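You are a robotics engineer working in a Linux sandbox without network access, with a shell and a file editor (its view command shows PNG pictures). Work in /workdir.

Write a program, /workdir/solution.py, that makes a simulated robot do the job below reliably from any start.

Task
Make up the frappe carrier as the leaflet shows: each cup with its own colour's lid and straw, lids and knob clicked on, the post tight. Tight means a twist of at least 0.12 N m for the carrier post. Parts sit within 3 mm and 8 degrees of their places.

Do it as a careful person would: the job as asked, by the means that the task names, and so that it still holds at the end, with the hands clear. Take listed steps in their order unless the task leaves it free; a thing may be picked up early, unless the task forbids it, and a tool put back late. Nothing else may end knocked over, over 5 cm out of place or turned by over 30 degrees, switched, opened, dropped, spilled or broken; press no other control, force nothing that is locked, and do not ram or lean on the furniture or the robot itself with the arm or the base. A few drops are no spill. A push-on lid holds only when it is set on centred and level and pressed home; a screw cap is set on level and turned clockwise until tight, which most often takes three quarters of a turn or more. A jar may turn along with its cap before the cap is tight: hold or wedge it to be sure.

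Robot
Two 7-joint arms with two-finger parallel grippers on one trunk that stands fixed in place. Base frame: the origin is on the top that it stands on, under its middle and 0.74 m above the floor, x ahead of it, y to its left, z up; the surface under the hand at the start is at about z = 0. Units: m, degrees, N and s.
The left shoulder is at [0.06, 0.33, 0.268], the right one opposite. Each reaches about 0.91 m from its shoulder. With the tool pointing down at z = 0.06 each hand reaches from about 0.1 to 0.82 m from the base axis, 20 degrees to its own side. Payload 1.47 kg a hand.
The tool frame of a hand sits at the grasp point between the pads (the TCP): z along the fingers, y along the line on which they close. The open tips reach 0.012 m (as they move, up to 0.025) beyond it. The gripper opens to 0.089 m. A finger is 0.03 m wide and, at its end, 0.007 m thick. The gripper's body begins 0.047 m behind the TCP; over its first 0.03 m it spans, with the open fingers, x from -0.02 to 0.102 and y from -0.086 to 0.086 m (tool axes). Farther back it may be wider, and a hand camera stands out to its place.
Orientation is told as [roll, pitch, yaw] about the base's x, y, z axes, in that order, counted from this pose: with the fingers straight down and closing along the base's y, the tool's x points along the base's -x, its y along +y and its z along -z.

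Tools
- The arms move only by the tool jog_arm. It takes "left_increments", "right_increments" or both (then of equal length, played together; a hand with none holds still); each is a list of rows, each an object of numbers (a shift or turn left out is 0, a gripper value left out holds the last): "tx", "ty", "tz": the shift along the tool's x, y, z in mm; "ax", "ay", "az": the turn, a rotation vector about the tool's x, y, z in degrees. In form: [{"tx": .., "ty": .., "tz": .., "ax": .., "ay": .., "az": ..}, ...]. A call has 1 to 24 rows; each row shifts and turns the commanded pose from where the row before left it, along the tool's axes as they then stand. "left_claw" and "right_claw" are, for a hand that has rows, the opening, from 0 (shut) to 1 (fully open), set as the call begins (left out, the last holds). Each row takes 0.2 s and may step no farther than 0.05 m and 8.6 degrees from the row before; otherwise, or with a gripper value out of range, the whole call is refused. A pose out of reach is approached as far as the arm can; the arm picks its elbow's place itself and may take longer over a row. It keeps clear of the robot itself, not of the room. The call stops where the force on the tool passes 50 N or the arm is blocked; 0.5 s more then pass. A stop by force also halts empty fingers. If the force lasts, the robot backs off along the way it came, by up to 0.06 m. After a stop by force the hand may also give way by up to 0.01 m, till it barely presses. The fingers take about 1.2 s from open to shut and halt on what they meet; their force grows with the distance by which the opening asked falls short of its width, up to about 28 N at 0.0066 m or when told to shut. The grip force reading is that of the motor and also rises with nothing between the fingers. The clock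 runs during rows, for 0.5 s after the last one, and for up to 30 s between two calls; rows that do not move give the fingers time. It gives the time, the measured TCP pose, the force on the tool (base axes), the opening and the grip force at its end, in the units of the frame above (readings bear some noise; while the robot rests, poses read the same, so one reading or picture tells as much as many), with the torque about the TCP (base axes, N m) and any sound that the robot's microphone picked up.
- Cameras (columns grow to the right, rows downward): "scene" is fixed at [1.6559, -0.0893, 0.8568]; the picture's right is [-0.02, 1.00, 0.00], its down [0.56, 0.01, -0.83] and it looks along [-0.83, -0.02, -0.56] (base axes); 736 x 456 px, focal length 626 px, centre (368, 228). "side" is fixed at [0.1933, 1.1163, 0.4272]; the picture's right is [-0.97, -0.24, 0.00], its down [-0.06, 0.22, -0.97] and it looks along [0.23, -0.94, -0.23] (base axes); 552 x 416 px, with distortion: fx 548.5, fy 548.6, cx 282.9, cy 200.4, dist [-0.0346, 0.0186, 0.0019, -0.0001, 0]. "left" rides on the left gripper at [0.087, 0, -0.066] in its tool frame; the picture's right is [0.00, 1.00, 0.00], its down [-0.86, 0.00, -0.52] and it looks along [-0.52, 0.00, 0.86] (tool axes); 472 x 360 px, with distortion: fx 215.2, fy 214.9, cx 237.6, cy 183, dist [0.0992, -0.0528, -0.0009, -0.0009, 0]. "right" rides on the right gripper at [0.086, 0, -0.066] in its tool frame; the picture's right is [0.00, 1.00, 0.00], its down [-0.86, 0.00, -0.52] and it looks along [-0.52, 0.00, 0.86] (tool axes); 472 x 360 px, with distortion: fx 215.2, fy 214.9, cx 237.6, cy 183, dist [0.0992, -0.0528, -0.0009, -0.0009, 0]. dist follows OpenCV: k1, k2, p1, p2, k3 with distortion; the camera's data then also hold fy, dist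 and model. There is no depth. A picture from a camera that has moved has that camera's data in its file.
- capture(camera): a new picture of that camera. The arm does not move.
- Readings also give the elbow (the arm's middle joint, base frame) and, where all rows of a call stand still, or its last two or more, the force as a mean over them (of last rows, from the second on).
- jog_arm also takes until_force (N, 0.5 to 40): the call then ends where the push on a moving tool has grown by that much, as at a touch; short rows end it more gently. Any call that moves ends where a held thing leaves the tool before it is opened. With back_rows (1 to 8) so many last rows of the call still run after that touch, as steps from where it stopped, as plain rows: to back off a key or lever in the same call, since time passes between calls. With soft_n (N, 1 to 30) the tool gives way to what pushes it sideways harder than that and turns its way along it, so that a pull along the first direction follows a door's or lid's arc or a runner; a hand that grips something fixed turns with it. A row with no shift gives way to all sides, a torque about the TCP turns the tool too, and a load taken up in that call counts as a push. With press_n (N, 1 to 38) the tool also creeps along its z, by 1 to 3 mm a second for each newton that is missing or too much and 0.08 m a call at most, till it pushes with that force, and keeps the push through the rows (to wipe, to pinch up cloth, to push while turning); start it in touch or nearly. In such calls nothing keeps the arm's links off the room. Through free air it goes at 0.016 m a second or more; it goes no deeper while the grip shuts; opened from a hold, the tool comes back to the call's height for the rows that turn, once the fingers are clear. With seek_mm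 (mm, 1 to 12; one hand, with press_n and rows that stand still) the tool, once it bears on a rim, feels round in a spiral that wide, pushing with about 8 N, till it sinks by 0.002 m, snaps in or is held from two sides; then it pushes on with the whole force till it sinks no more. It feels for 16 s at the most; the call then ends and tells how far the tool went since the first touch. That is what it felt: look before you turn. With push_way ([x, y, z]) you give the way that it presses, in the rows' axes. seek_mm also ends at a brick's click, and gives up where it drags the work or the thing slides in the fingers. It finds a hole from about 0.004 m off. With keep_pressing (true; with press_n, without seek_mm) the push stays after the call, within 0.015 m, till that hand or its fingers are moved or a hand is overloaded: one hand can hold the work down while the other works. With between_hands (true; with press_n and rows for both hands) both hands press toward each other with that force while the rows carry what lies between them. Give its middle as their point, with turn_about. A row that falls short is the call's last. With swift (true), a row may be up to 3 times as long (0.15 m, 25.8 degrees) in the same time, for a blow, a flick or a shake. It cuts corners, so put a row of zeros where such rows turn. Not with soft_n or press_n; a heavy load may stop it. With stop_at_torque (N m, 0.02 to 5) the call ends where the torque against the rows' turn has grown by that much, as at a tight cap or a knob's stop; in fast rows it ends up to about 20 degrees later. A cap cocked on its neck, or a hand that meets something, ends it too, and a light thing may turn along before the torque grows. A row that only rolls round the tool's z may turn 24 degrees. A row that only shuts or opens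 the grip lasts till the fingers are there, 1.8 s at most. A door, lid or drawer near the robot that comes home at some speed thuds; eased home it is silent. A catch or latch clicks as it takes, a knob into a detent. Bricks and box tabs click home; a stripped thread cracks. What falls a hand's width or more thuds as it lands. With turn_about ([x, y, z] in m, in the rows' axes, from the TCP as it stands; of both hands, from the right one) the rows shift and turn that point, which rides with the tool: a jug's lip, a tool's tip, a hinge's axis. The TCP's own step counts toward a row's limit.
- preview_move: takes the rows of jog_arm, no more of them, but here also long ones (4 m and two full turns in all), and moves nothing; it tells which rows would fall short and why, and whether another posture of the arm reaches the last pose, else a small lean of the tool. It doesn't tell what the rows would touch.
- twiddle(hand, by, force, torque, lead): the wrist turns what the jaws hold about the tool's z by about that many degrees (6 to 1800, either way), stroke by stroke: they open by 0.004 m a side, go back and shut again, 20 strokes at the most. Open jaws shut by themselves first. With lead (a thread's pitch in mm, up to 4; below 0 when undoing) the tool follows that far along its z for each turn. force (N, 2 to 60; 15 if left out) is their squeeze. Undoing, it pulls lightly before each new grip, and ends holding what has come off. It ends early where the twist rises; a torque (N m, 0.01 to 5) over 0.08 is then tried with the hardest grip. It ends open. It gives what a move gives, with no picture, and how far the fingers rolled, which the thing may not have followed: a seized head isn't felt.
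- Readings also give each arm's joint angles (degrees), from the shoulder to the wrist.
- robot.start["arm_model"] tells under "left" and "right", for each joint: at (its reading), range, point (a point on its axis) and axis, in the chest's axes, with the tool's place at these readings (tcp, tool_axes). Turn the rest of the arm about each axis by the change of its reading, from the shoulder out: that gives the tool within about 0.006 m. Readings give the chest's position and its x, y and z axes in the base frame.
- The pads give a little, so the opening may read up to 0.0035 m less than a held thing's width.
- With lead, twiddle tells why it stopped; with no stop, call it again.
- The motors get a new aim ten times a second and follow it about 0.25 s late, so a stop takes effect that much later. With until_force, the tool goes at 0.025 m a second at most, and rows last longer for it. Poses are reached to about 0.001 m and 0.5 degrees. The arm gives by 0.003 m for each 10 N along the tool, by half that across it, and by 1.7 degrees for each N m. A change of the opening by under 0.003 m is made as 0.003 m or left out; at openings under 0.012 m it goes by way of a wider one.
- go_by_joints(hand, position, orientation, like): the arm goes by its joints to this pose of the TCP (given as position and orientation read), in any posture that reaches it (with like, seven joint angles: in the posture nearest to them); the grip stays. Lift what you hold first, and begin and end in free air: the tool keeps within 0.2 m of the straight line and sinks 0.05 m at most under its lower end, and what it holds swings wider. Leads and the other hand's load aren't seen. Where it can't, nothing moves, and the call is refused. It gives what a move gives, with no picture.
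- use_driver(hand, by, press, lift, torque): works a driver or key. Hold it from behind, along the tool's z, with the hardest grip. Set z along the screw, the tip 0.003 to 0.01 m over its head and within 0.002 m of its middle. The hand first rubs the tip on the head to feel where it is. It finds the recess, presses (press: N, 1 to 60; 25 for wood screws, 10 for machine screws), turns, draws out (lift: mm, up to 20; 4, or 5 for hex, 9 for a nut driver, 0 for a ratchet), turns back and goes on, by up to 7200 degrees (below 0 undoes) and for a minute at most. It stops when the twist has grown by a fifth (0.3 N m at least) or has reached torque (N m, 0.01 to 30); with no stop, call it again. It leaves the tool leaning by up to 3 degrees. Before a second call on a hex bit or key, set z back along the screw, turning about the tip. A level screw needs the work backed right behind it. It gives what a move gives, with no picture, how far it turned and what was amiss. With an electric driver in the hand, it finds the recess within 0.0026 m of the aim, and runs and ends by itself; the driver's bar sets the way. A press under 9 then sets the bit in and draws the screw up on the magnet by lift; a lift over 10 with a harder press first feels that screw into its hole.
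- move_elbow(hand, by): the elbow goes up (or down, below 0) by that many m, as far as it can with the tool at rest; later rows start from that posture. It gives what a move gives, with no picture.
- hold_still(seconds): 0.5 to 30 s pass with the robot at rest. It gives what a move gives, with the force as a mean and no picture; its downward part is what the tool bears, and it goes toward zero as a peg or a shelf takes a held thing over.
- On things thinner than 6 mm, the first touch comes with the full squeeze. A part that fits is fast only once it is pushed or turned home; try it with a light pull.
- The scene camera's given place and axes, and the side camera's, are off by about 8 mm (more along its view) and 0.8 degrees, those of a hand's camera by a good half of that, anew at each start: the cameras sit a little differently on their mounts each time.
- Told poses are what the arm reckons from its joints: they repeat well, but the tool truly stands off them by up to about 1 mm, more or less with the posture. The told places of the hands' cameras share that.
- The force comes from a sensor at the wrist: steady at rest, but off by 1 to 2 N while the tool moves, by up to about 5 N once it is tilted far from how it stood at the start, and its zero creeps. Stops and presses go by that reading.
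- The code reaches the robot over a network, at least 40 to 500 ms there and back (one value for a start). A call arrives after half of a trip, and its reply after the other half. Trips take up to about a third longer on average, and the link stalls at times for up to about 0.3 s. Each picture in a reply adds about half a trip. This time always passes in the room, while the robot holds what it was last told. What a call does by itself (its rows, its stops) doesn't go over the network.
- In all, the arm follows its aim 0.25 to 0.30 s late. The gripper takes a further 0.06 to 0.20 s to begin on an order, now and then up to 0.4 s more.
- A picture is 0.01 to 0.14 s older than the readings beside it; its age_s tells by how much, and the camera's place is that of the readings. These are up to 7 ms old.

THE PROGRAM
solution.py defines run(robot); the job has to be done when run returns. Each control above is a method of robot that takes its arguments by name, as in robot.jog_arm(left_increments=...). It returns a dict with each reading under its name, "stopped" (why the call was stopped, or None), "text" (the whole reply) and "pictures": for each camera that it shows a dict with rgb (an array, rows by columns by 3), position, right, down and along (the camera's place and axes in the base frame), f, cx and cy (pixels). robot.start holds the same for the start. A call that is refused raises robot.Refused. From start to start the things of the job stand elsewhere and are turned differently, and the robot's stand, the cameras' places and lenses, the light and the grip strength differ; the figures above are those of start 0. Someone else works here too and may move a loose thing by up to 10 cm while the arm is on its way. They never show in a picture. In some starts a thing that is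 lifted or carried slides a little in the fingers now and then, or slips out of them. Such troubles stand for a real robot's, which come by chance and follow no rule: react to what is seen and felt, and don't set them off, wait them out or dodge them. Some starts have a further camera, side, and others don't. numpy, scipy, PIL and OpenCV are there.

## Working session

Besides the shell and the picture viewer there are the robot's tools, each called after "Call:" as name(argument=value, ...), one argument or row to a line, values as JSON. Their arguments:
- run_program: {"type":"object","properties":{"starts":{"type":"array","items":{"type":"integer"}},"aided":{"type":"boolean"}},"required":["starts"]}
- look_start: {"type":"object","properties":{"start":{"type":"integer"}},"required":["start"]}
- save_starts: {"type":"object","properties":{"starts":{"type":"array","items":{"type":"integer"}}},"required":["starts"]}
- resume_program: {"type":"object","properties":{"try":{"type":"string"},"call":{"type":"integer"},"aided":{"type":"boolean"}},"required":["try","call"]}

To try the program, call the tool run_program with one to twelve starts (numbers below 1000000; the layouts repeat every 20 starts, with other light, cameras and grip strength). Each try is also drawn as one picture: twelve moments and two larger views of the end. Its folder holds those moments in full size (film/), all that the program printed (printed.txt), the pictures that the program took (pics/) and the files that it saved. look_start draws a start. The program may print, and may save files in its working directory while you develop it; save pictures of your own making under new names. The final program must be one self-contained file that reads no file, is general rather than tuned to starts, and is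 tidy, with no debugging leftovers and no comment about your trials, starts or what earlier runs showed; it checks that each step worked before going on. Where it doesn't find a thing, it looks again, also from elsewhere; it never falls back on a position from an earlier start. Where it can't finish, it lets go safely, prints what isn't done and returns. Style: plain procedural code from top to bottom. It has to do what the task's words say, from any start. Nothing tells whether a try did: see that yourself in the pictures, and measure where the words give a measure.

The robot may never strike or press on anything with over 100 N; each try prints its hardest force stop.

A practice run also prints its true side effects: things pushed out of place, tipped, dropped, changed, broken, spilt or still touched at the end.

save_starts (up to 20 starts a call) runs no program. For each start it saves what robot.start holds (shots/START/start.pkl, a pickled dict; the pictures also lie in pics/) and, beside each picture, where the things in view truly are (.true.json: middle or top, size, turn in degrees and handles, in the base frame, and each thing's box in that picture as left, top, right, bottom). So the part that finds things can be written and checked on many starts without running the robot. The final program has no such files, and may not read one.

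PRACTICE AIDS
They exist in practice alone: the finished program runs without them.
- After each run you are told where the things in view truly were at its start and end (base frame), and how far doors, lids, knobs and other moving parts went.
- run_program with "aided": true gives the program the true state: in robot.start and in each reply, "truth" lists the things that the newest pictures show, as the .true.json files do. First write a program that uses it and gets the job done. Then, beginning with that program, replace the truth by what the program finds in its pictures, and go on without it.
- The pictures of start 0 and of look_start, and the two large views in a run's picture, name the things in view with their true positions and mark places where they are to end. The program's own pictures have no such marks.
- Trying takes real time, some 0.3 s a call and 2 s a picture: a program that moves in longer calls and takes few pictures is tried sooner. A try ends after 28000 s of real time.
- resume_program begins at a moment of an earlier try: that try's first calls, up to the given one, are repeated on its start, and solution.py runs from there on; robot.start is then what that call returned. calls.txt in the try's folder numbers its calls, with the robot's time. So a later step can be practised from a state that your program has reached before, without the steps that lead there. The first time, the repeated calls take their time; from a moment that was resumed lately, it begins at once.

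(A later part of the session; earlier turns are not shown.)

```bash
cd /workdir; W=170 ./L 013_start10 14 9999 | grep -v "> j\|look_at\|measure_carrier\|move_elbow\|^ *[0-9]* [0-9.]* [a-z]* [a-z]* *[0-9]* 0\.[0-9][0-9] " | sed -n '1,45p'
```

```text
 14 41.5 = calibrate None 
 30 89.7 = survey None cpu 91.4
 30 89.7 mount {'left': [0.0,0.0,0.0,0.0,0.0,0.0],'right': [-3.8,4.5,0.6,-0.4,0.8,3.0],'scene': [-1.5,-2.6,-7.2,8.6,-3.7,8.4]} {'left': array([133.,122.,110.]),'right': a
 30 89.7 carrier 0.00 ([0.4342,-0.1011,-0.0],[-0.7122,0.7019,0.0])
 30 89.7 mat 0.55 ([0.4447,-0.0903,-0.0],[-0.7088,0.7055,0.0])
 30 89.7 leaflet 0.52 ([0.398,-0.4754,-0.0],[-0.7773,0.6292,-0.0])
 30 89.7 rack 0.00 ([0.1868,0.1033,0.0],[-0.7131,0.7011,-0.0])
 30 89.7 knob 0.42 p [ 0.1844 -0.0033 0.0085] tilt 0.0 ERR [-0.6 -0.3 0. ] tt 0
 30 89.7 post 0.59 p [ 0.2306 -0.0384 0.0087] tilt 0.0 ERR [0.6 0.6 0.7] tt 0
 30 89.7 bring post
 30 89.7 take post
 30 89.7 = plan ([0.2306,-0.0384,0.1457],..,0.0200,0.0340) post p [ 0.2306 -0.0384 0.0087] tilt 0.0 ERR [0.6 0.6 0.7] tt 0 
 32 125.2 = locate True post p [ 0.2293 -0.0372 0.0086] tilt 0.0 ERR [-0.7 1.8 0.6] tt 0 m 0.69/1.0 v12 
 37 133.5 = measure_grip 0.6089 post p [ 0.2289 -0.0369 0.0085] tilt 0.4 held [ -1.1 -0.5 137.6] 0.0 ERR [-0.6 0.9 0.5] tt 0 m 0.61/1.0 v13 
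 38 137.1 = take None post p [ 0.2283 -0.0377 0.0483] tilt 0.4 held [ -1.1 -0.5 137.6] 0.0 ERR [-1.1 0.1 40.3] tt 0 cpu 5.0
 38 137.1 put_in post
 38 137.1 line_up post
 40 137.1 INJECT post
 41 143.0 PRINT post: the post slipped out of the fingers
 41 143.0 recover
 42 144.3 seek post
 51 165.5 study post
 58 190.8 = study False post p [ 0.2722 -0.0701 0.0303] tilt 91.5 ERR [149.7 75. -52.8] tt 0 m 0.46/1.0 v19 cpu 7.1
 58 190.8 study post
 63 219.7 PRINT post: the arm was stopped: it fell short
 63 219.7 recover
 65 222.7 = recover None 
 65 222.7 take post
 65 222.7 = plan ([0.0352,-0.2832,0.0844],..,0.0200,0.0340) post p [ 0.0558 -0.288 0.1619] tilt 178.8 ERR [-125.8 -85.6 -0.1] tt 0 cpu 11.3
 66 236.6 PRINT post: the arm was stopped: it fell short
 66 236.6 recover
 68 240.0 = recover None 
 68 240.0 take post
 68 240.0 = plan ([0.0439,-0.271,0.0843],..,0.0200,0.0340) post p [ 0.0558 -0.288 0.1619] tilt 178.8 ERR [-125.8 -85.6 -0.1] tt 0 cpu 10.9
 69 254.4 PRINT post: the arm was stopped: it fell short
 69 254.4 recover
 71 257.3 = recover None 
 71 257.3 take post
 71 257.3 = plan ([0.0376,-0.298,0.0843],..,0.0200,0.0340) post p [ 0.0558 -0.288 0.1619] tilt 178.8 ERR [-125.8 -85.6 -0.1] tt 0 cpu 10.0
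 72 270.4 PRINT post: the arm was stopped: it fell short
 72 270.4 recover
 74 274.0 = recover None 
 74 274.0 take post
 74 274.0 = plan ([0.0587,-0.2686,0.084],..,0.0200,0.0340) post p [ 0.0558 -0.288 0.1619] tilt 178.8 ERR [-125.8 -85.6 -0.1] tt 0 cpu 10.0
 75 287.8 PRINT post: the arm was stopped: it fell short
```

```bash
cd /workdir && ls && wc -l src/*.py && cat src/a_*.py src/b_*.py
```

```text
L
__pycache__
base0.py
dev.py
ed.py
env.sh
fake.py
geo.py
geo2.py
mk.py
pics
runs
shots
solution.py
src
start0
t1.py
tmp
tools.py
wrap.py
  266 src/a_kit.py
  333 src/b_see.py
  280 src/c_arm.py
  315 src/d_look.py
  452 src/e_job.py
 1646 total
"""Makes up the frappe carrier: post, knob, milk pots, tins, cups, lids and straws, in the leaflet's order.

Every part is a known solid of revolution. It is found by matching its outline and colour in the
hand camera's pictures, and it is looked at again before it is gripped, before it is put in, and after.
Lengths are in metres and in the base frame unless a comment says otherwise.
"""
import functools
import itertools

import cv2
import numpy as np
from scipy.spatial.transform import Rotation

UP = np.array([0.0, 0.0, 1.0])
COLOURS = ('red', 'yellow', 'green', 'blue')

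# Ranges of hue, saturation and brightness; the mat counts as neutral and of brightness 1.
PAINTS = {
    'red': ((-6, 10), (0.4, 1.1), (0.15, 4)),
    'yellow': ((43, 58), (0.5, 1.1), (0.15, 4)),
    'green': ((85, 150), (0.2, 1.1), (0.15, 4)),
    'blue': ((205, 245), (0.22, 1.1), (0.15, 4)),
    'pink': ((-28, -8), (0.2, 0.45), (0.5, 1.4)),
    'brown': ((11, 25), (0.17, 0.6), (0.2, 0.9)),
    'wood': ((27, 37), (0.28, 0.58), (0.6, 2)),
    'white': ((-90, 330), (-1, 0.18), (1.1, 4)),
    'ink': ((-90, 330), (0.28, 1.1), (0.1, 4)),
    'grey': ((-90, 330), (-1, 0.28), (0.5, 4)),
}

# The parts in the leaflet's order, with the corners of each one's profile: radius, height, how plain that ring is
# when it is no silhouette, and the paint of the face that begins there ('own' is the part's colour).
PROFILES = {
    'post': [(0, 0, 0, 'own'), (0.01, 0, 0.5, 'own'), (0.01, 0.15, 1, 'own'), (0.004, 0.15, 0.3, None),
             (0.004, 0.162, 0.3, None), (0, 0.162, 0, None)],
    'knob': [(0, 0, 0, 'own'), (0.0105, 0, 0.5, 'own'), (0.0105, 0.014, 0, None), (0.018, 0.018, 0.2, 'own'),
             (0.018, 0.028, 0.2, None), (0.013, 0.033, 0.5, 'own'), (0, 0.033, 0, None)],
    'pot': [(0, 0, 0, 'own'), (0.014, 0, 0.5, 'own'), (0.0163, 0.027, 0, None), (0.0173, 0.028, 1, None),
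            (0.0151, 0.028, 0.5, 'white'), (0, 0.028, 0, None)],
    'tin': [(0, 0, 0, 'own'), (0.0185, 0, 0.5, 'own'), (0.0185, 0.057, 0, None), (0.0194, 0.057, 1, None),
            (0.019, 0.068, 0.7, 'grey'), (0, 0.068, 0, None)],
    'cup': [(0, 0, 0, 'own'), (0.023, 0, 0.5, 'own'), (0.0273, 0.1, 0, None), (0.0253, 0.1, 1, 'own'),
            (0, 0.1, 0, None)],
    'lid': [(0, 0, 0, 'own'), (0.03, 0, 0.3, None), (0.03, 0.009, 0.3, 'own'), (0.0125, 0.009, 0.3, 'own'),
            (0.0125, 0.023, 0.4, None), (0.0064, 0.023, 1, None), (0, 0.023, 0, None)],
    'straw': [(0, 0, 0, None), (0.0036, 0, 0.5, 'own'), (0.0036, 0.15, 0.3, None), (0.0028, 0.15, 0.6, None),
              (0, 0.15, 0, None)],
}
SHAPES = {kind: np.array([row[:2] for row in rows], float) for kind, rows in PROFILES.items()}

# The carrier's own x points to its blue and green end, its y to the red and blue side.
CUP_WELLS = {'red': (-0.046, 0.044), 'yellow': (-0.046, -0.044), 'green': (0.046, -0.044), 'blue': (0.046, 0.044)}
TIN_WELLS = {'brown': (-0.112, 0.0), 'pink': (0.112, 0.0)}
POT_WELLS = [(-0.112, -0.056), (-0.112, 0.056), (0.112, -0.056), (0.112, 0.056)]
WELLS = [(xy, radius) for group, radius in ((CUP_WELLS.values(), 0.0253), (TIN_WELLS.values(), 0.02), (POT_WELLS, 0.0157))
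         for xy in group]
WELL_FLOOR = 0.016
FLOOR = 0.002  # Thickness of the floor of a cup, and of the rack.
LID_OVERLAP = 0.0065
# Half length, half width and the height of the top of the flat things.
SLABS = {'mat': (0.44, 0.16, 0.008), 'carrier': (0.14, 0.0825, 0.0275), 'rack': (0.073, 0.012, 0.04)}
# The leaflet: half width, length up its slope, the slope's angle and the height of its foot.
LEAFLET = (0.21, 0.297, np.radians(60), 0.01)

# Where a part may be gripped: the height on its axis, its width there, and how deep that point lies between the pads.
# The first two grips serve to put it in its place, the others only to turn it over or to get it out of a tight spot.
GRIPS = {
    'post': [(0.128, 0.02, 0.016), (0.128, 0.02, 0.007), (0.08, 0.02, 0.007), (0.03, 0.02, 0.007)],
    'knob': [(0.023, 0.036, 0.010), (0.023, 0.036, 0.006), (0.005, 0.021, 0.005)],
    'pot': [(0.0265, 0.035, 0.009), (0.0265, 0.035, 0.006), (0.005, 0.03, 0.006), (0.019, 0.035, 0.004)],
    'tin': [(0.061, 0.039, 0.014), (0.061, 0.039, 0.008), (0.032, 0.037, 0.008), (0.008, 0.037, 0.008)],
    'cup': [(0.092, 0.055, 0.012), (0.078, 0.054, 0.012), (0.05, 0.052, 0.01), (0.01, 0.048, 0.01)],
    'lid': [(0.018, 0.025, 0.007), (0.019, 0.025, 0.005), (0.0045, 0.06, 0.003)],
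    'straw': [(0.138, 0.008, 0.008), (0.138, 0.008, 0.003), *[(height, 0.008, 0.003) for height in (0.11, 0.075, 0.04, 0.012)]],
}
# How far the tool may lean from a part's axis while it puts the part in its place (degrees).
LEANS = {'post': 62, 'knob': 12, 'pot': 47, 'tin': 47, 'cup': 47, 'lid': 12, 'straw': 92}
# How a part may be left on the way, the most useful first: its tilt as it is let go and once it has settled, and how far it sinks.
RELEASES = {
    'post': [(0, 0, 0), (90, 90, 0)],
    'knob': [(0, 0, 0), (68, 68, 0), (90, 68, 0), (180, 180, 0)],
    'pot': [(0, 0, 0), (83, 83, 0), (22, 0, 0), (105, 83, 0), (180, 180, 0)],
    'tin': [(0, 0, 0), (89, 89, 0), (180, 180, 0)],
    'cup': [(0, 0, 0), (87.5, 87.5, 0), (180, 180, 0)],
    'lid': [(0, 0, 0), (40, 0, 0), (58, 0, 0.046), (180, 180, 0)],
    'straw': [(90, 90, 0)],
}
# How far off a part may be and still go into its seat, and how wide the chamfer round the seat is.
SEATS = {'post': (0.001, 0.001), 'knob': (0.0005, 0.002), 'pot': (0.0013, 0.002), 'tin': (0.0013, 0.002),
         'cup': (0.0018, 0.002), 'lid': (0.0013, 0), 'straw': (0.0019, 0)}
# The least score of a part in its place that leaves no doubt.
PLAIN = {'post': 0.55, 'knob': 0.55, 'pot': 0.7, 'tin': 0.55, 'cup': 0.65, 'lid': 0.55, 'straw': 0.4}
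# The hand behind the fingers, as boxes in tool axes: palm, body, plug, camera, its stalk, wrist.
HAND = [[(-0.02, -0.052, -0.077), (0.02, 0.052, -0.047)], [(-0.0375, -0.052, -0.15), (0.0375, 0.052, -0.077)],
        [(-0.057, -0.035, -0.118), (-0.0375, 0.035, -0.076)], [(0.07, -0.024, -0.1), (0.113, 0.024, -0.053)],
        [(0.0375, -0.015, -0.155), (0.09, 0.015, -0.085)], [(-0.042, -0.042, -0.22), (0.042, 0.042, -0.15)]]
# The robot's own mast, its foot and its padding: x, y, radius, top.
STAND = [(0.0, 0.0, 0.025, 0.9), (0.0, 0.0, 0.06, 0.1), (-0.055, 0.13, 0.075, 0.04), (-0.07, 0.12, 0.06, 0.075)]
FULL_GAP = 0.089
OTHER = {'left': 'right', 'right': 'left'}
TROUBLES = (RuntimeError, ValueError)

# What is known so far. A thing is a dict: p is the middle of its foot and a its axis
# (for a flat thing, its own x); p is None while it is not known where it is.
things = {}
state = {}
random = np.random.default_rng(0)


# ---------------------------------------------------------------- geometry

def unit(v):
    return v / np.maximum(np.linalg.norm(v, axis=-1, keepdims=True), 1e-9)


def turned(vector):
    """The rotation matrices of rotation vectors."""
    vector = np.asarray(vector, float)
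    return Rotation.from_rotvec(vector.reshape(-1, 3)).as_matrix().reshape(vector.shape[:-1] + (3, 3))


def level(angle):
    """Level unit vectors with these headings."""
    angle = np.asarray(angle, float)
    return np.stack([np.cos(angle), np.sin(angle), 0 * angle], -1)


def frame(flat):
    return np.stack([flat['a'], np.cross(UP, flat['a']), UP], 1)


def on_carrier(x, y, z):
    return things['carrier']['p'] + frame(things['carrier']) @ [x, y, z]


def size(thing):
    """Greatest radius and height of a part."""
    return SHAPES[thing['kind']].max(0)


def middle(thing):
    return thing['p'] + thing['a'] * size(thing)[1] / 2


def tilt(axis):
    return np.degrees(np.arccos(np.clip(axis[..., 2], -1, 1)))


def parts():
    """The parts whose place is known."""
    return [t for t in things.values() if t['kind'] in SHAPES and t['p'] is not None]


def inside(name, xy):
    """How far points lie inside the outline of a flat thing."""
    slab = things[name]
    local = np.abs((xy[..., :2] - slab['p'][:2]) @ frame(slab)[:2, :2])
    return np.minimum(SLABS[name][0] - local[..., 0], SLABS[name][1] - local[..., 1])


def rings(shape, axis, count=12):
    """Points round the corners of a profile, from the part's foot; each ring begins at its lowest point."""
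    low = unit(np.cross(axis, np.cross(axis, UP + [1e-6, 0, 0])))
    angle = np.arange(count)[:, None] * 2 * np.pi / count
    spokes = np.cos(angle) * low[..., None, :] + np.sin(angle) * np.cross(axis, low)[..., None, :]
    return shape[:, 0, None, None] * spokes[..., None, :, :] + shape[:, 1, None, None] * axis[..., None, None, :]


@functools.lru_cache(None)
def piece_rims(kind, step):
    """Radius and height of both rims of each of the short pieces that make up a part."""
    shape, rims = SHAPES[kind][1:-1], []
    for low, high in zip(shape, shape[1:]):
        cuts = np.linspace(low, high, int(np.ceil((high[1] - low[1]) / step)) + 1)
        rims += [rim for pair in zip(cuts, cuts[1:]) for rim in pair]
    return np.array(rims)


def slices(thing):
    """A part as a stack of short pieces, each given by 24 points on its two rims."""
    return thing['p'] + rings(piece_rims(thing['kind'], 0.02), thing['a']).reshape(-1, 24, 3)


def slab_corners(name):
    signs = np.array([[1, 1, 1], [1, -1, 1], [-1, -1, 1], [-1, 1, 1]])
    return things[name]['p'] + (signs * SLABS[name]) @ frame(things[name]).T


def on_leaflet(across, up):
    """Points of the leaflet's face in its own frame."""
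    across, up = np.broadcast_arrays(across, up)
    return np.stack([across, up * np.cos(LEAFLET[2]), LEAFLET[3] + up * np.sin(LEAFLET[2])], -1)


def finger_reach(gap):
    """How far the finger tips reach beyond the TCP at this opening."""
    return np.sqrt(0.055 ** 2 - (gap / 2 - 0.009) ** 2) - 0.03


def finger_boxes(gap):
    """Both fingers as boxes in tool axes: tips, middles, knuckles."""
    end, y = finger_reach(gap), gap / 2
    boxes = [[(-0.015, y, end - 0.018), (0.015, y + 0.008, end)],
             [(-0.015, y, end - 0.042), (0.015, y + 0.017, end - 0.018)],
             [(-0.015, y, -0.077), (0.015, y + 0.042, end - 0.042)]]
    return np.array([np.array(box) * [1, side, 1] for box in boxes for side in (1, -1)])


def fill(image, pixels, value):
    hull = cv2.convexHull(np.clip(np.round(pixels), -8000, 8000).astype(np.int32))
    cv2.fillConvexPoly(image, hull, float(value))


def cells(points):
    """Where points lie on a height map, whose cells are 2 mm wide."""
    return (points[..., :2] + np.float32([0.3, 1.0])) / np.float32(0.002)


def height_at(heights, points):
    """What a height map holds under rows of points."""
    return cv2.remap(heights, np.ascontiguousarray(cells(points), np.float32), None, cv2.INTER_NEAREST)


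def disc(x, y, radius, height):
    return [x, y, height] + radius * level(np.arange(16) * np.pi / 8)


def height_map(skip, columns=(), leaflet_margin=0.0):
    """The height of all known things but one, and of some columns (x, y, radius, top)."""
    base = [slab_corners(name) for name in ('mat', 'carrier') if things[name]['p'] is not None]
    base += [disc(*on_carrier(*well, 0)[:2], radius, WELL_FLOOR) for well, radius in WELLS if things['carrier']['p'] is not None]
    pieces = [piece for other in parts() if other is not skip and not other['held'] for piece in slices(other)]
    pieces += [disc(*column) for column in columns] + ([slab_corners('rack')] if things['rack']['p'] is not None else [])
    leaflet = things['leaflet']
    for up in np.linspace(0, LEAFLET[1], 40) if leaflet['p'] is not None else []:
        strip = on_leaflet(np.array([-1, 1, 1, -1]) * LEAFLET[0], [up, up, LEAFLET[1] + 0.01, LEAFLET[1] + 0.01])
        strip[:, 2] = strip[0, 2] + leaflet_margin
        pieces.append(leaflet['p'] + strip @ frame(leaflet).T)
    layers = np.zeros((2, 900, 750), np.float32)
    for layer, group in zip(layers, (base, sorted(pieces, key=lambda piece: piece[:, 2].max()))):
        for piece in group:
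            fill(layer, cells(piece), piece[:, 2].max())
    return layers.max(0)


def relief(thing):
    """The height of what a thing could rest on, drawn a little slim so that it may also lean against it."""
    return cv2.erode(height_map(thing, leaflet_margin=-0.008), np.ones((3, 3), np.uint8))


def rest(thing, xy, axes, floor):
    """The foot points of a thing that rests on a height map with these axes and its middle over these points."""
    if thing['kind'] not in SHAPES:
        return np.column_stack([xy, np.zeros(len(xy))])
    foot = xy - axes[:, :2] * size(thing)[1] / 2
    rims = rings(np.unique(piece_rims(thing['kind'], 0.011), axis=0), axes, 4).reshape(len(xy), -1, 3)
    height = (height_at(floor, foot[:, None] + rims[..., :2]) - rims[..., 2]).max(1)
    racked = (thing['kind'] == 'straw') & (axes[:, 2] > 0.98)
    return np.column_stack([foot, np.where(racked, SLABS['mat'][2] + FLOOR, height)])


def would_tip(thing, xy, axes, floor):
    """In which of these resting poses a part would sink by leaning more or less."""
    half, steeper = size(thing)[1] / 2, unit(np.cross(axes, np.cross(UP, axes)))
    now, *others = [rest(thing, xy, a, floor)[:, 2] + half * a[:, 2] for a in (unit(axes + k * steeper) for k in (0, 0.2, -0.2))]
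    return (np.minimum(*others) < now - 0.012 * np.hypot(size(thing)[0], half)) & (tilt(axes) > 10)


# ---------------------------------------------------------------- pictures

def make_view(hand, picture, tool, gap):
    """An undistorted picture with its field of edge directions and the pose that it was taken from."""
    lens = np.array([[picture['f'], 0, picture['cx']], [0, picture.get('fy', picture['f']), picture['cy']], [0, 0, 1]])
    rows, columns = picture['rgb'].shape[:2]
    u, v = cv2.initUndistortRectifyMap(lens, np.array(picture.get('dist', np.zeros(5)), float), None, lens,
                                       (columns, rows), cv2.CV_32FC1)
    image = cv2.remap(picture['rgb'].astype(np.float32), u, v, cv2.INTER_CUBIC, borderMode=cv2.BORDER_REPLICATE)
    image = cv2.GaussianBlur(image, (0, 0), 0.7)
    du, dv = cv2.Sobel(image, -1, 1, 0) / 8, cv2.Sobel(image, -1, 0, 1) / 8
    uu, vv, uv = (du * du).sum(2), (dv * dv).sum(2), (du * dv).sum(2)
    edges = cv2.GaussianBlur(np.stack([uu - vv, 2 * uv], 2) / (uu + vv + 40)[..., None], (0, 0), 0.7)
    return dict(hand=hand, image=image, edges=edges, tool=tool, gap=gap, load=[], lens=lens,
                valid=(u > 2) & (v > 2) & (u < columns - 3) & (v < rows - 3), eye=np.array(picture['position'], float),
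                axes=np.stack([picture['right'], picture['down'], picture['along']], 1))


def camera(view):
    """The camera's place and axes, corrected for how it sits on its mount."""
    mount = state['mount'][view['hand']]
    return view['eye'] + view['axes'] @ mount[:3], view['axes'] @ turned(mount[3:])
< truncated lines 319-395 >
...pots = [(on_leaflet(u, 0.045), 'grey') for u in (-0.18, -0.025, 0.02, 0.18)]
        spots += [(on_leaflet(u, s), 'grey') for u, s in ((-0.18, 0.15), (-0.08, 0.24), (0.02, 0.22), (0.08, 0.22), (0.17, 0.28))]
        spots += [(on_leaflet(u, s), 'ink') for u, s in ((-0.15, 0.215), (-0.05, 0.12), (-0.108, 0.04), (0.07, 0.045), (0.13, 0.045))]
        spots += [((u, -0.015, 0), 'wood') for u in (-0.18, -0.06, 0.06, 0.18)]
    else:
        x, y, z = SLABS[kind]
        lines = [[(x - 0.015, y, z), (0.015 - x, y, z)], [(-x, y - 0.015, z), (-x, 0.015 - y, z)]]
        lines = [np.array(line) * [sign, sign, 1] for line in lines for sign in (1, -1)]
        spots = [((u, v, z), 'grey') for u in (-0.42, -0.2, 0.2, 0.42) for v in (-0.14, 0.14)]
    wells = WELLS if kind == 'carrier' else []
    if kind == 'carrier':
        spots = [((u, v, z), 'wood') for u in (-0.083, 0, 0.083) for v in (-0.07, 0.07)]
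        spots += [((u + d, v, WELL_FLOOR + 0.002), colour) for colour, (u, v) in CUP_WELLS.items() for d in (-0.006, 0.006)]
    spacing = (sum(np.linalg.norm(b - a) for a, b in lines) + sum(2 * np.pi * radius for _, radius in wells)) / count
    rows = []
    for a, b in lines:
        n = max(1, round(np.linalg.norm(b - a) / spacing))
        rows += [[*(a + (b - a) * (i + 0.5) / n), *unit(b - a)] for i in range(n)]
    for (u, v), radius in wells:
        n = max(2, round(2 * np.pi * radius / spacing))
        rows += [[*([u, v, z] + radius * spoke), *np.cross(spoke, UP)] for spoke in level(np.arange(n) * 2 * np.pi / n)]
    rows += [[*spot, 1, 0, 0] for spot, _ in spots]
    return np.array(rows, np.float32), np.array([paint for _, paint in spots])


def outline(kind, p, a, eye, count):
    """Model points, tangents and weights (0 where unseen) for many poses, and the paints of the last points."""
    p, a = p.astype(np.float32), a.astype(np.float32)
    if kind not in SHAPES:
        rows, paints = flat_model(kind, count)
        axes = np.stack([a, np.cross(UP, a), np.broadcast_to(UP, a.shape)], 1).astype(np.float32)
        return p[:, None] + rows[:, :3] @ axes, rows[:, 3:] @ axes, np.ones((len(p), len(rows)), np.float32), paints
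    rows, paints = solid_model(kind, count)
    r, z, angle, side, plain, r1, z1, r2, z2 = rows.T
    sight = eye.astype(np.float32) - p
    high = np.sum(sight * a, 1, keepdims=True)
    toward = sight - high * a
    far = np.linalg.norm(toward, axis=1, keepdims=True) + 1e-6
    axes = np.stack([toward / far, np.cross(a, toward / far), a], 1)
    graze = (r - z1 * (high - z) / np.maximum(r1, 1e-6)) / far
    cos = np.where(side != 0, np.clip(graze, -1, 1), np.cos(angle))
    sin = np.where(side != 0, side * np.sqrt(1 - cos * cos), np.sin(angle))
    facing, next_facing = (nr * (far * cos - r) + nz * (high - z) for nr, nz in ((r1, z1), (r2, z2)))
    first, second = facing > 0, next_facing > 0
    weight = np.where(side != 0, np.abs(graze) < 1, np.where(first & second, plain, first | second))
    weight[:, -len(paints):] *= np.clip(2.5 * facing[:, -len(paints):] / np.hypot(far, high) - 0.25, 0, 1)
    for radius, height in SHAPES[kind][1:-1].astype(np.float32):
        share = (height - z) / (high - z + 1e-7)
        beside = (r * cos * (1 - share) + share * far) ** 2 + (r * sin * (1 - share)) ** 2
        weight = weight * ~((share > 1e-4) & (share < 1) & (beside < (radius - 2e-4) ** 2))
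    points = np.stack([r * cos, r * sin, z + 0 * cos], 2)
    tangents = np.where(side[:, None] != 0, np.stack([-z1 * cos, -z1 * sin, r1 + 0 * cos], 2), np.stack([-sin, cos, 0 * cos], 2))
    return p[:, None] + points @ axes, tangents @ axes, weight.astype(np.float32), paints


def has_paint(view, pixels, name, shade=1):
    """From 0 to 1, how well the colours at these pixels agree with a paint; shade is how much darker they may be."""
    colours = (sample(view['image'], pixels) + 8) / (state['white'][view['hand']] + 8)
    values = cv2.cvtColor(colours.astype(np.float32), cv2.COLOR_RGB2HSV)
    values[..., 0] = (values[..., 0] + 60) % 360 - 60
    low, high = np.transpose(PAINTS[name])
    return np.clip(1 + np.minimum(values - low * (1, 1, shade), high - values) / (5, 0.08, 0.15 * shade), 0, 1).prod(-1)


def rate(thing, p, a, views, covers, count):
    """How well poses of a thing agree with the pictures (up to 1), and how many pictures' worth of it is in sight."""
    edge, sight, paint = np.zeros(len(p)), np.zeros(len(p)), {}
    for view, hidden in zip(views, covers):
        pixels = project(view, p)
        margin = 100 if thing['kind'] in SHAPES else 2000
        near = np.flatnonzero(np.all((pixels > -margin) & (pixels < np.add(hidden.shape[::-1], margin)), 1))
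        for chunk in np.array_split(near, len(near) * count // 100000 + 1) if len(near) else []:
            points, tangents, weight, paints = outline(thing['kind'], p[chunk], a[chunk], camera(view)[0], count)
            pixels, normals = project(view, points, tangents)
            shown = weight * (sample(hidden, pixels, 9) < points[..., 2])
            n = points.shape[1] - len(paints)
            field, u, v = sample(view['edges'], pixels[:, :n]), normals[:, :n, 0], normals[:, :n, 1]
            share = shown[:, :n] / (weight[:, :n].sum(1, keepdims=True) + 1e-6)
            edge[chunk] += np.sum(share * (field[..., 0] * (u * u - v * v) + field[..., 1] * 2 * u * v), 1)
            sight[chunk] += share.sum(1)
            shade = 0.45 if np.linalg.norm(p[chunk] - view['eye'], axis=1).mean() < 0.21 else 1
            for name in set(paints):
                columns = n + np.flatnonzero(paints == name)
                colour = thing['colour'] if name == 'own' else name
                unsure = colour not in COLOURS and (thing['held'] or thing['placed'])  # It mirrors what is round it.
                agrees = 1 if unsure else has_paint(view, pixels[:, columns], colour, shade)
                totals = paint.setdefault(name, np.zeros((2, len(p))))
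                totals[:, chunk] += np.sum(shown[:, columns] * agrees, 1), shown[:, columns].sum(1)
    doubt = sum(np.log(0.05 + 0.95 * good / (every + 1e-6)) * every / (every + 0.5) for good, every in paint.values())
    judged = sum(every / (every + 0.5) for _, every in paint.values())
    return np.exp((doubt - 0.02) / (judged + 0.03)) * (0.25 + 0.75 * edge / (sight + 0.02)), sight


def match(thing, views):
    """How well the thing's present pose agrees with the pictures, and how much of it they show."""
    score, sight = rate(thing, thing['p'][None], thing['a'][None], views, [cover(view, thing) for view in views], 100)
    return score[0], sight[0]


def coloured_spots(thing, views, covers, spots, floor, heights):
    """The spots over which the part's colour shows at one of these heights above the floor."""
    rows = np.resize(spots, (len(spots) // 1000 + 1, 1000, 2))
    points = np.concatenate([np.dstack([rows, height_at(floor, rows) + height]) for height in heights])
    good, every = 0, 0
    for view, hidden in zip(views, covers):
        pixels = project(view, points)
        shown = sample(hidden, pixels, 9) < points[..., 2]
        good, every = good + shown * has_paint(view, pixels, thing['colour']), every + shown
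    share = (good / (every + 0.5)).reshape(len(heights), -1).max(0)[:len(spots)]
    return spots[share >= 0.4 * share.max()]


def search(thing, views, spots, tipped=False, axes=None):
    """The best pose of a resting thing, evolved from first guesses with its middle over these spots."""
    covers, solid, floor = [cover(view, thing) for view in views], thing['kind'] in SHAPES, relief(thing)

    def any_axes(n):
        if not solid:
            return level(random.uniform(0, 2 * np.pi, n))
        lean = np.radians(random.choice([0, 20, 20, 40, 55, 70, 85, 85, 85, 90, 90, 105, 140, 180], n) * tipped)[:, None]
        return np.cos(lean) * UP + np.sin(lean) * level(random.uniform(0, 2 * np.pi, n))

    if solid:
        spots = coloured_spots(thing, views, covers, spots, floor, (0.005, 0.022, 0.047, 0.07) if tipped else (size(thing)[1] * 0.6,))
        spots = np.tile(spots, (np.clip(8000 // len(spots), 1, 200) if tipped else 1, 1))
    free = [1, 1, 0] if not solid else [tipped] * 3
    xy, axes = spots, any_axes(len(spots)) if axes is None else np.broadcast_to(axes, (len(spots), 3))
    stages = [(150, 1.0), (60, 0.8), (30, 0.6), (12, 0.4), (6, 0.25), (3, 0.15), (1, 0)] if any(free) else [(30, 0.6), (6, 0.3), (1, 0)]
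    for stage, (keep, spread) in enumerate(stages):
        p = np.concatenate([rest(thing, xy[i:i + 5000], axes[i:i + 5000], floor) for i in range(0, len(xy), 5000)])
        scores, sight = rate(thing, p, axes, views, covers, (70 if stage else 30) * (1 if solid else 2))
        if tipped and stage:
            scores *= np.where(would_tip(thing, xy, axes, floor), 0.8, 1)
        order = np.argsort(-scores * sight / (sight + 0.3))[:5000]
        if keep == 1:
            return scores[order[0]], p[order[0]], axes[order[0]]
        cells = np.round(np.column_stack([xy[order] / 0.01, axes[order] * 2]) / spread)
        best = order[np.sort(np.unique(cells, axis=0, return_index=True)[1])[:keep]]
        brood = max(12, 400 // keep)
        noise = random.normal(size=(len(best) * brood, 5)) * spread * random.uniform(0.2, 1.5, (len(best) * brood, 1))
        noise[::brood] = 0
        xy = np.repeat(xy[best], brood, 0) + noise[:, :2] * (0.005 if solid else 0.012)
        axes = unit(np.repeat(axes[best], brood, 0) + noise[:, 2:] * free * (0.2 if solid else 0.08))
        if tipped and spread > 0.5:
            axes[1::3] = any_axes(len(axes[1::3]))


def edge_offsets(thing, view, hidden, reach):
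    """How far the picture's edges lie from the outline (pixels), their weights, and how a shift of each point changes that."""
    eye, axes = camera(view)
    points, tangents, weight, paints = outline(thing['kind'], thing['p'][None], thing['a'][None], eye, 200 if thing['kind'] in SHAPES else 400)
    points, tangents, weight = (values[0, :-len(paints)] for values in (points, tangents, weight))
    pixels, normals = project(view, points, tangents)
    steps = np.arange(-reach - 1, reach + 1.01, 0.5)
    strip = sample(view['image'], pixels[:, None] + steps[:, None] * normals[:, None])
    change, steps = strip[:, 2:] - strip[:, :-2], steps[2:-2]
    # The carrier's top is brighter and redder than its wells, its sides and the mat.
    strength = np.maximum(0, change @ [0.9, 0.3, -0.2]) if thing['kind'] == 'carrier' else np.linalg.norm(change, axis=2)
    before, here, after = strength[:, :-2], strength[:, 1:-1], strength[:, 2:]
    peaks = here * (here >= before) * (here >= after)
    best = np.arange(len(points)), np.argmax(np.sqrt(peaks) * np.exp(-0.8 * (steps / reach) ** 2), 1)
    offsets = steps[best[1]] + 0.25 * (before - after)[best] / np.minimum((before - 2 * here + after)[best], -1e-6)
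    weight = weight * (sample(hidden, pixels[None], 9)[0] < points[:, 2]) * np.clip((peaks[best] - 3) / 9, 0, 1)
    local = (points - eye) @ axes
    depth = np.maximum(local[:, 2:], 0.005)
    slope = np.column_stack([normals, -np.sum(normals * local[:, :2] / depth, 1)]) * view['lens'][0, 0] / depth
    return points, offsets * (weight > 0), weight, slope @ axes.T


def fit(thing, views, play, reaches=(3, 2, 1.5, 1.5), axes=np.eye(3), pivot=None, mount=False):
    """Pulls the thing's outline onto the edges in the pictures; with mount, the camera's seat is fitted too.

    play is how far the thing may be off: along the axes, then round them (radians) about the pivot.
    A part may also look a little thicker or thinner than it is.
    """
    pivot = thing['p'] if pivot is None else pivot
    stiffness = 1 / np.r_[play, 3e-4 if thing['kind'] in SHAPES else 1e-6, [0.008] * 3 + [0.01] * 3 if mount else []] ** 2
    moved = np.r_[np.zeros(7), state['mount'][views[0]['hand']] if mount else []]
    for reach in reaches:
        rows, offsets, weights = [], [], []
        for view in views:
            points, offset, weight, slope = edge_offsets(thing, view, cover(view, thing), reach)
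            eye, seat = camera(view)
            outward = unit(np.cross(np.cross(thing['a'], points - thing['p']), thing['a']))
            columns = [slope @ axes, np.cross(points - pivot, slope) @ axes, np.sum(slope * outward, 1, keepdims=True)]
            rows.append(np.hstack(columns + ([-slope @ seat, -np.cross(points - eye, slope) @ seat] if mount else [])))
            offsets.append(offset)
            weights.append(weight)
        rows, offsets, weights = np.vstack(rows), np.concatenate(offsets), np.concatenate(weights)
        step, moved[6] = np.zeros(len(moved)), 0
        for width in (reach, reach / 2, reach / 3, reach / 3):
            weighted = rows.T * 0.5 * weights / (1 + ((offsets - rows @ step) / width) ** 2)
            step = np.linalg.solve(weighted @ rows + np.diag(stiffness), weighted @ offsets - stiffness * moved)
        moved += step
        turn = turned(axes @ step[3:6])
        thing['p'], thing['a'] = pivot + axes @ step[:3] + turn @ (thing['p'] - pivot), turn @ thing['a']
        pivot = pivot + axes @ step[:3]
        if mount:
            state['mount'][views[0]['hand']] = moved[7:].copy()


def spots_round(centre, radius, step):
    grid = np.mgrid[-radius:radius:step, -radius:radius:step].reshape(2, -1).T
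    return centre[:2] + grid[np.linalg.norm(grid, axis=1) <= radius]


def list_things():
    things.clear()
    names = [(kind, kind, 'grey') for kind in ('carrier', 'mat', 'leaflet', 'rack')]
    names += [(f'{colour} {kind}', kind, colour) for kind in ('cup', 'lid', 'straw') for colour in COLOURS]
    names += [('sugar tin', 'tin', 'pink'), ('coffee tin', 'tin', 'brown'), ('knob', 'knob', 'brown'), ('post', 'post', 'grey')]
    names += [(f'milk pot {n}', 'pot', 'grey') for n in range(1, 5)]
    for name, kind, colour in names:
        things[name] = dict(name=name, kind=kind, colour=colour, p=None, a=UP, held=None, placed=False,
                            score=0, moved=0, studied=0, faint=False, tries=0)


def balance(views):
    """Takes the bare mat in these pictures of one camera as its neutral colour."""
    mat = things['mat']
    points = mat['p'] + random.uniform([-1, -1, 1], [1, 1, 1], (1, 800, 3)) * SLABS['mat'] @ frame(mat).T
    colours = [sample(view['image'], project(view, points))[sample(cover(view, mat), project(view, points), 9) < 0] for view in views]
    state['white'][views[0]['hand']] = np.median(np.concatenate(colours), 0)


def find(thing, views, spots, sure=0.75):
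    """The score and the best pose of a part over these spots; standing is tried first, and preferred."""
    best = search(thing, views, spots)
    for where in (spots_round(best[1], 0.016, 0.004), spots[::2]):
        if best[0] < sure:
            other = search(thing, views, where, True)
            best = other if other[0] > best[0] + 0.03 and tilt(other[2]) > 6 else best
    return best
```

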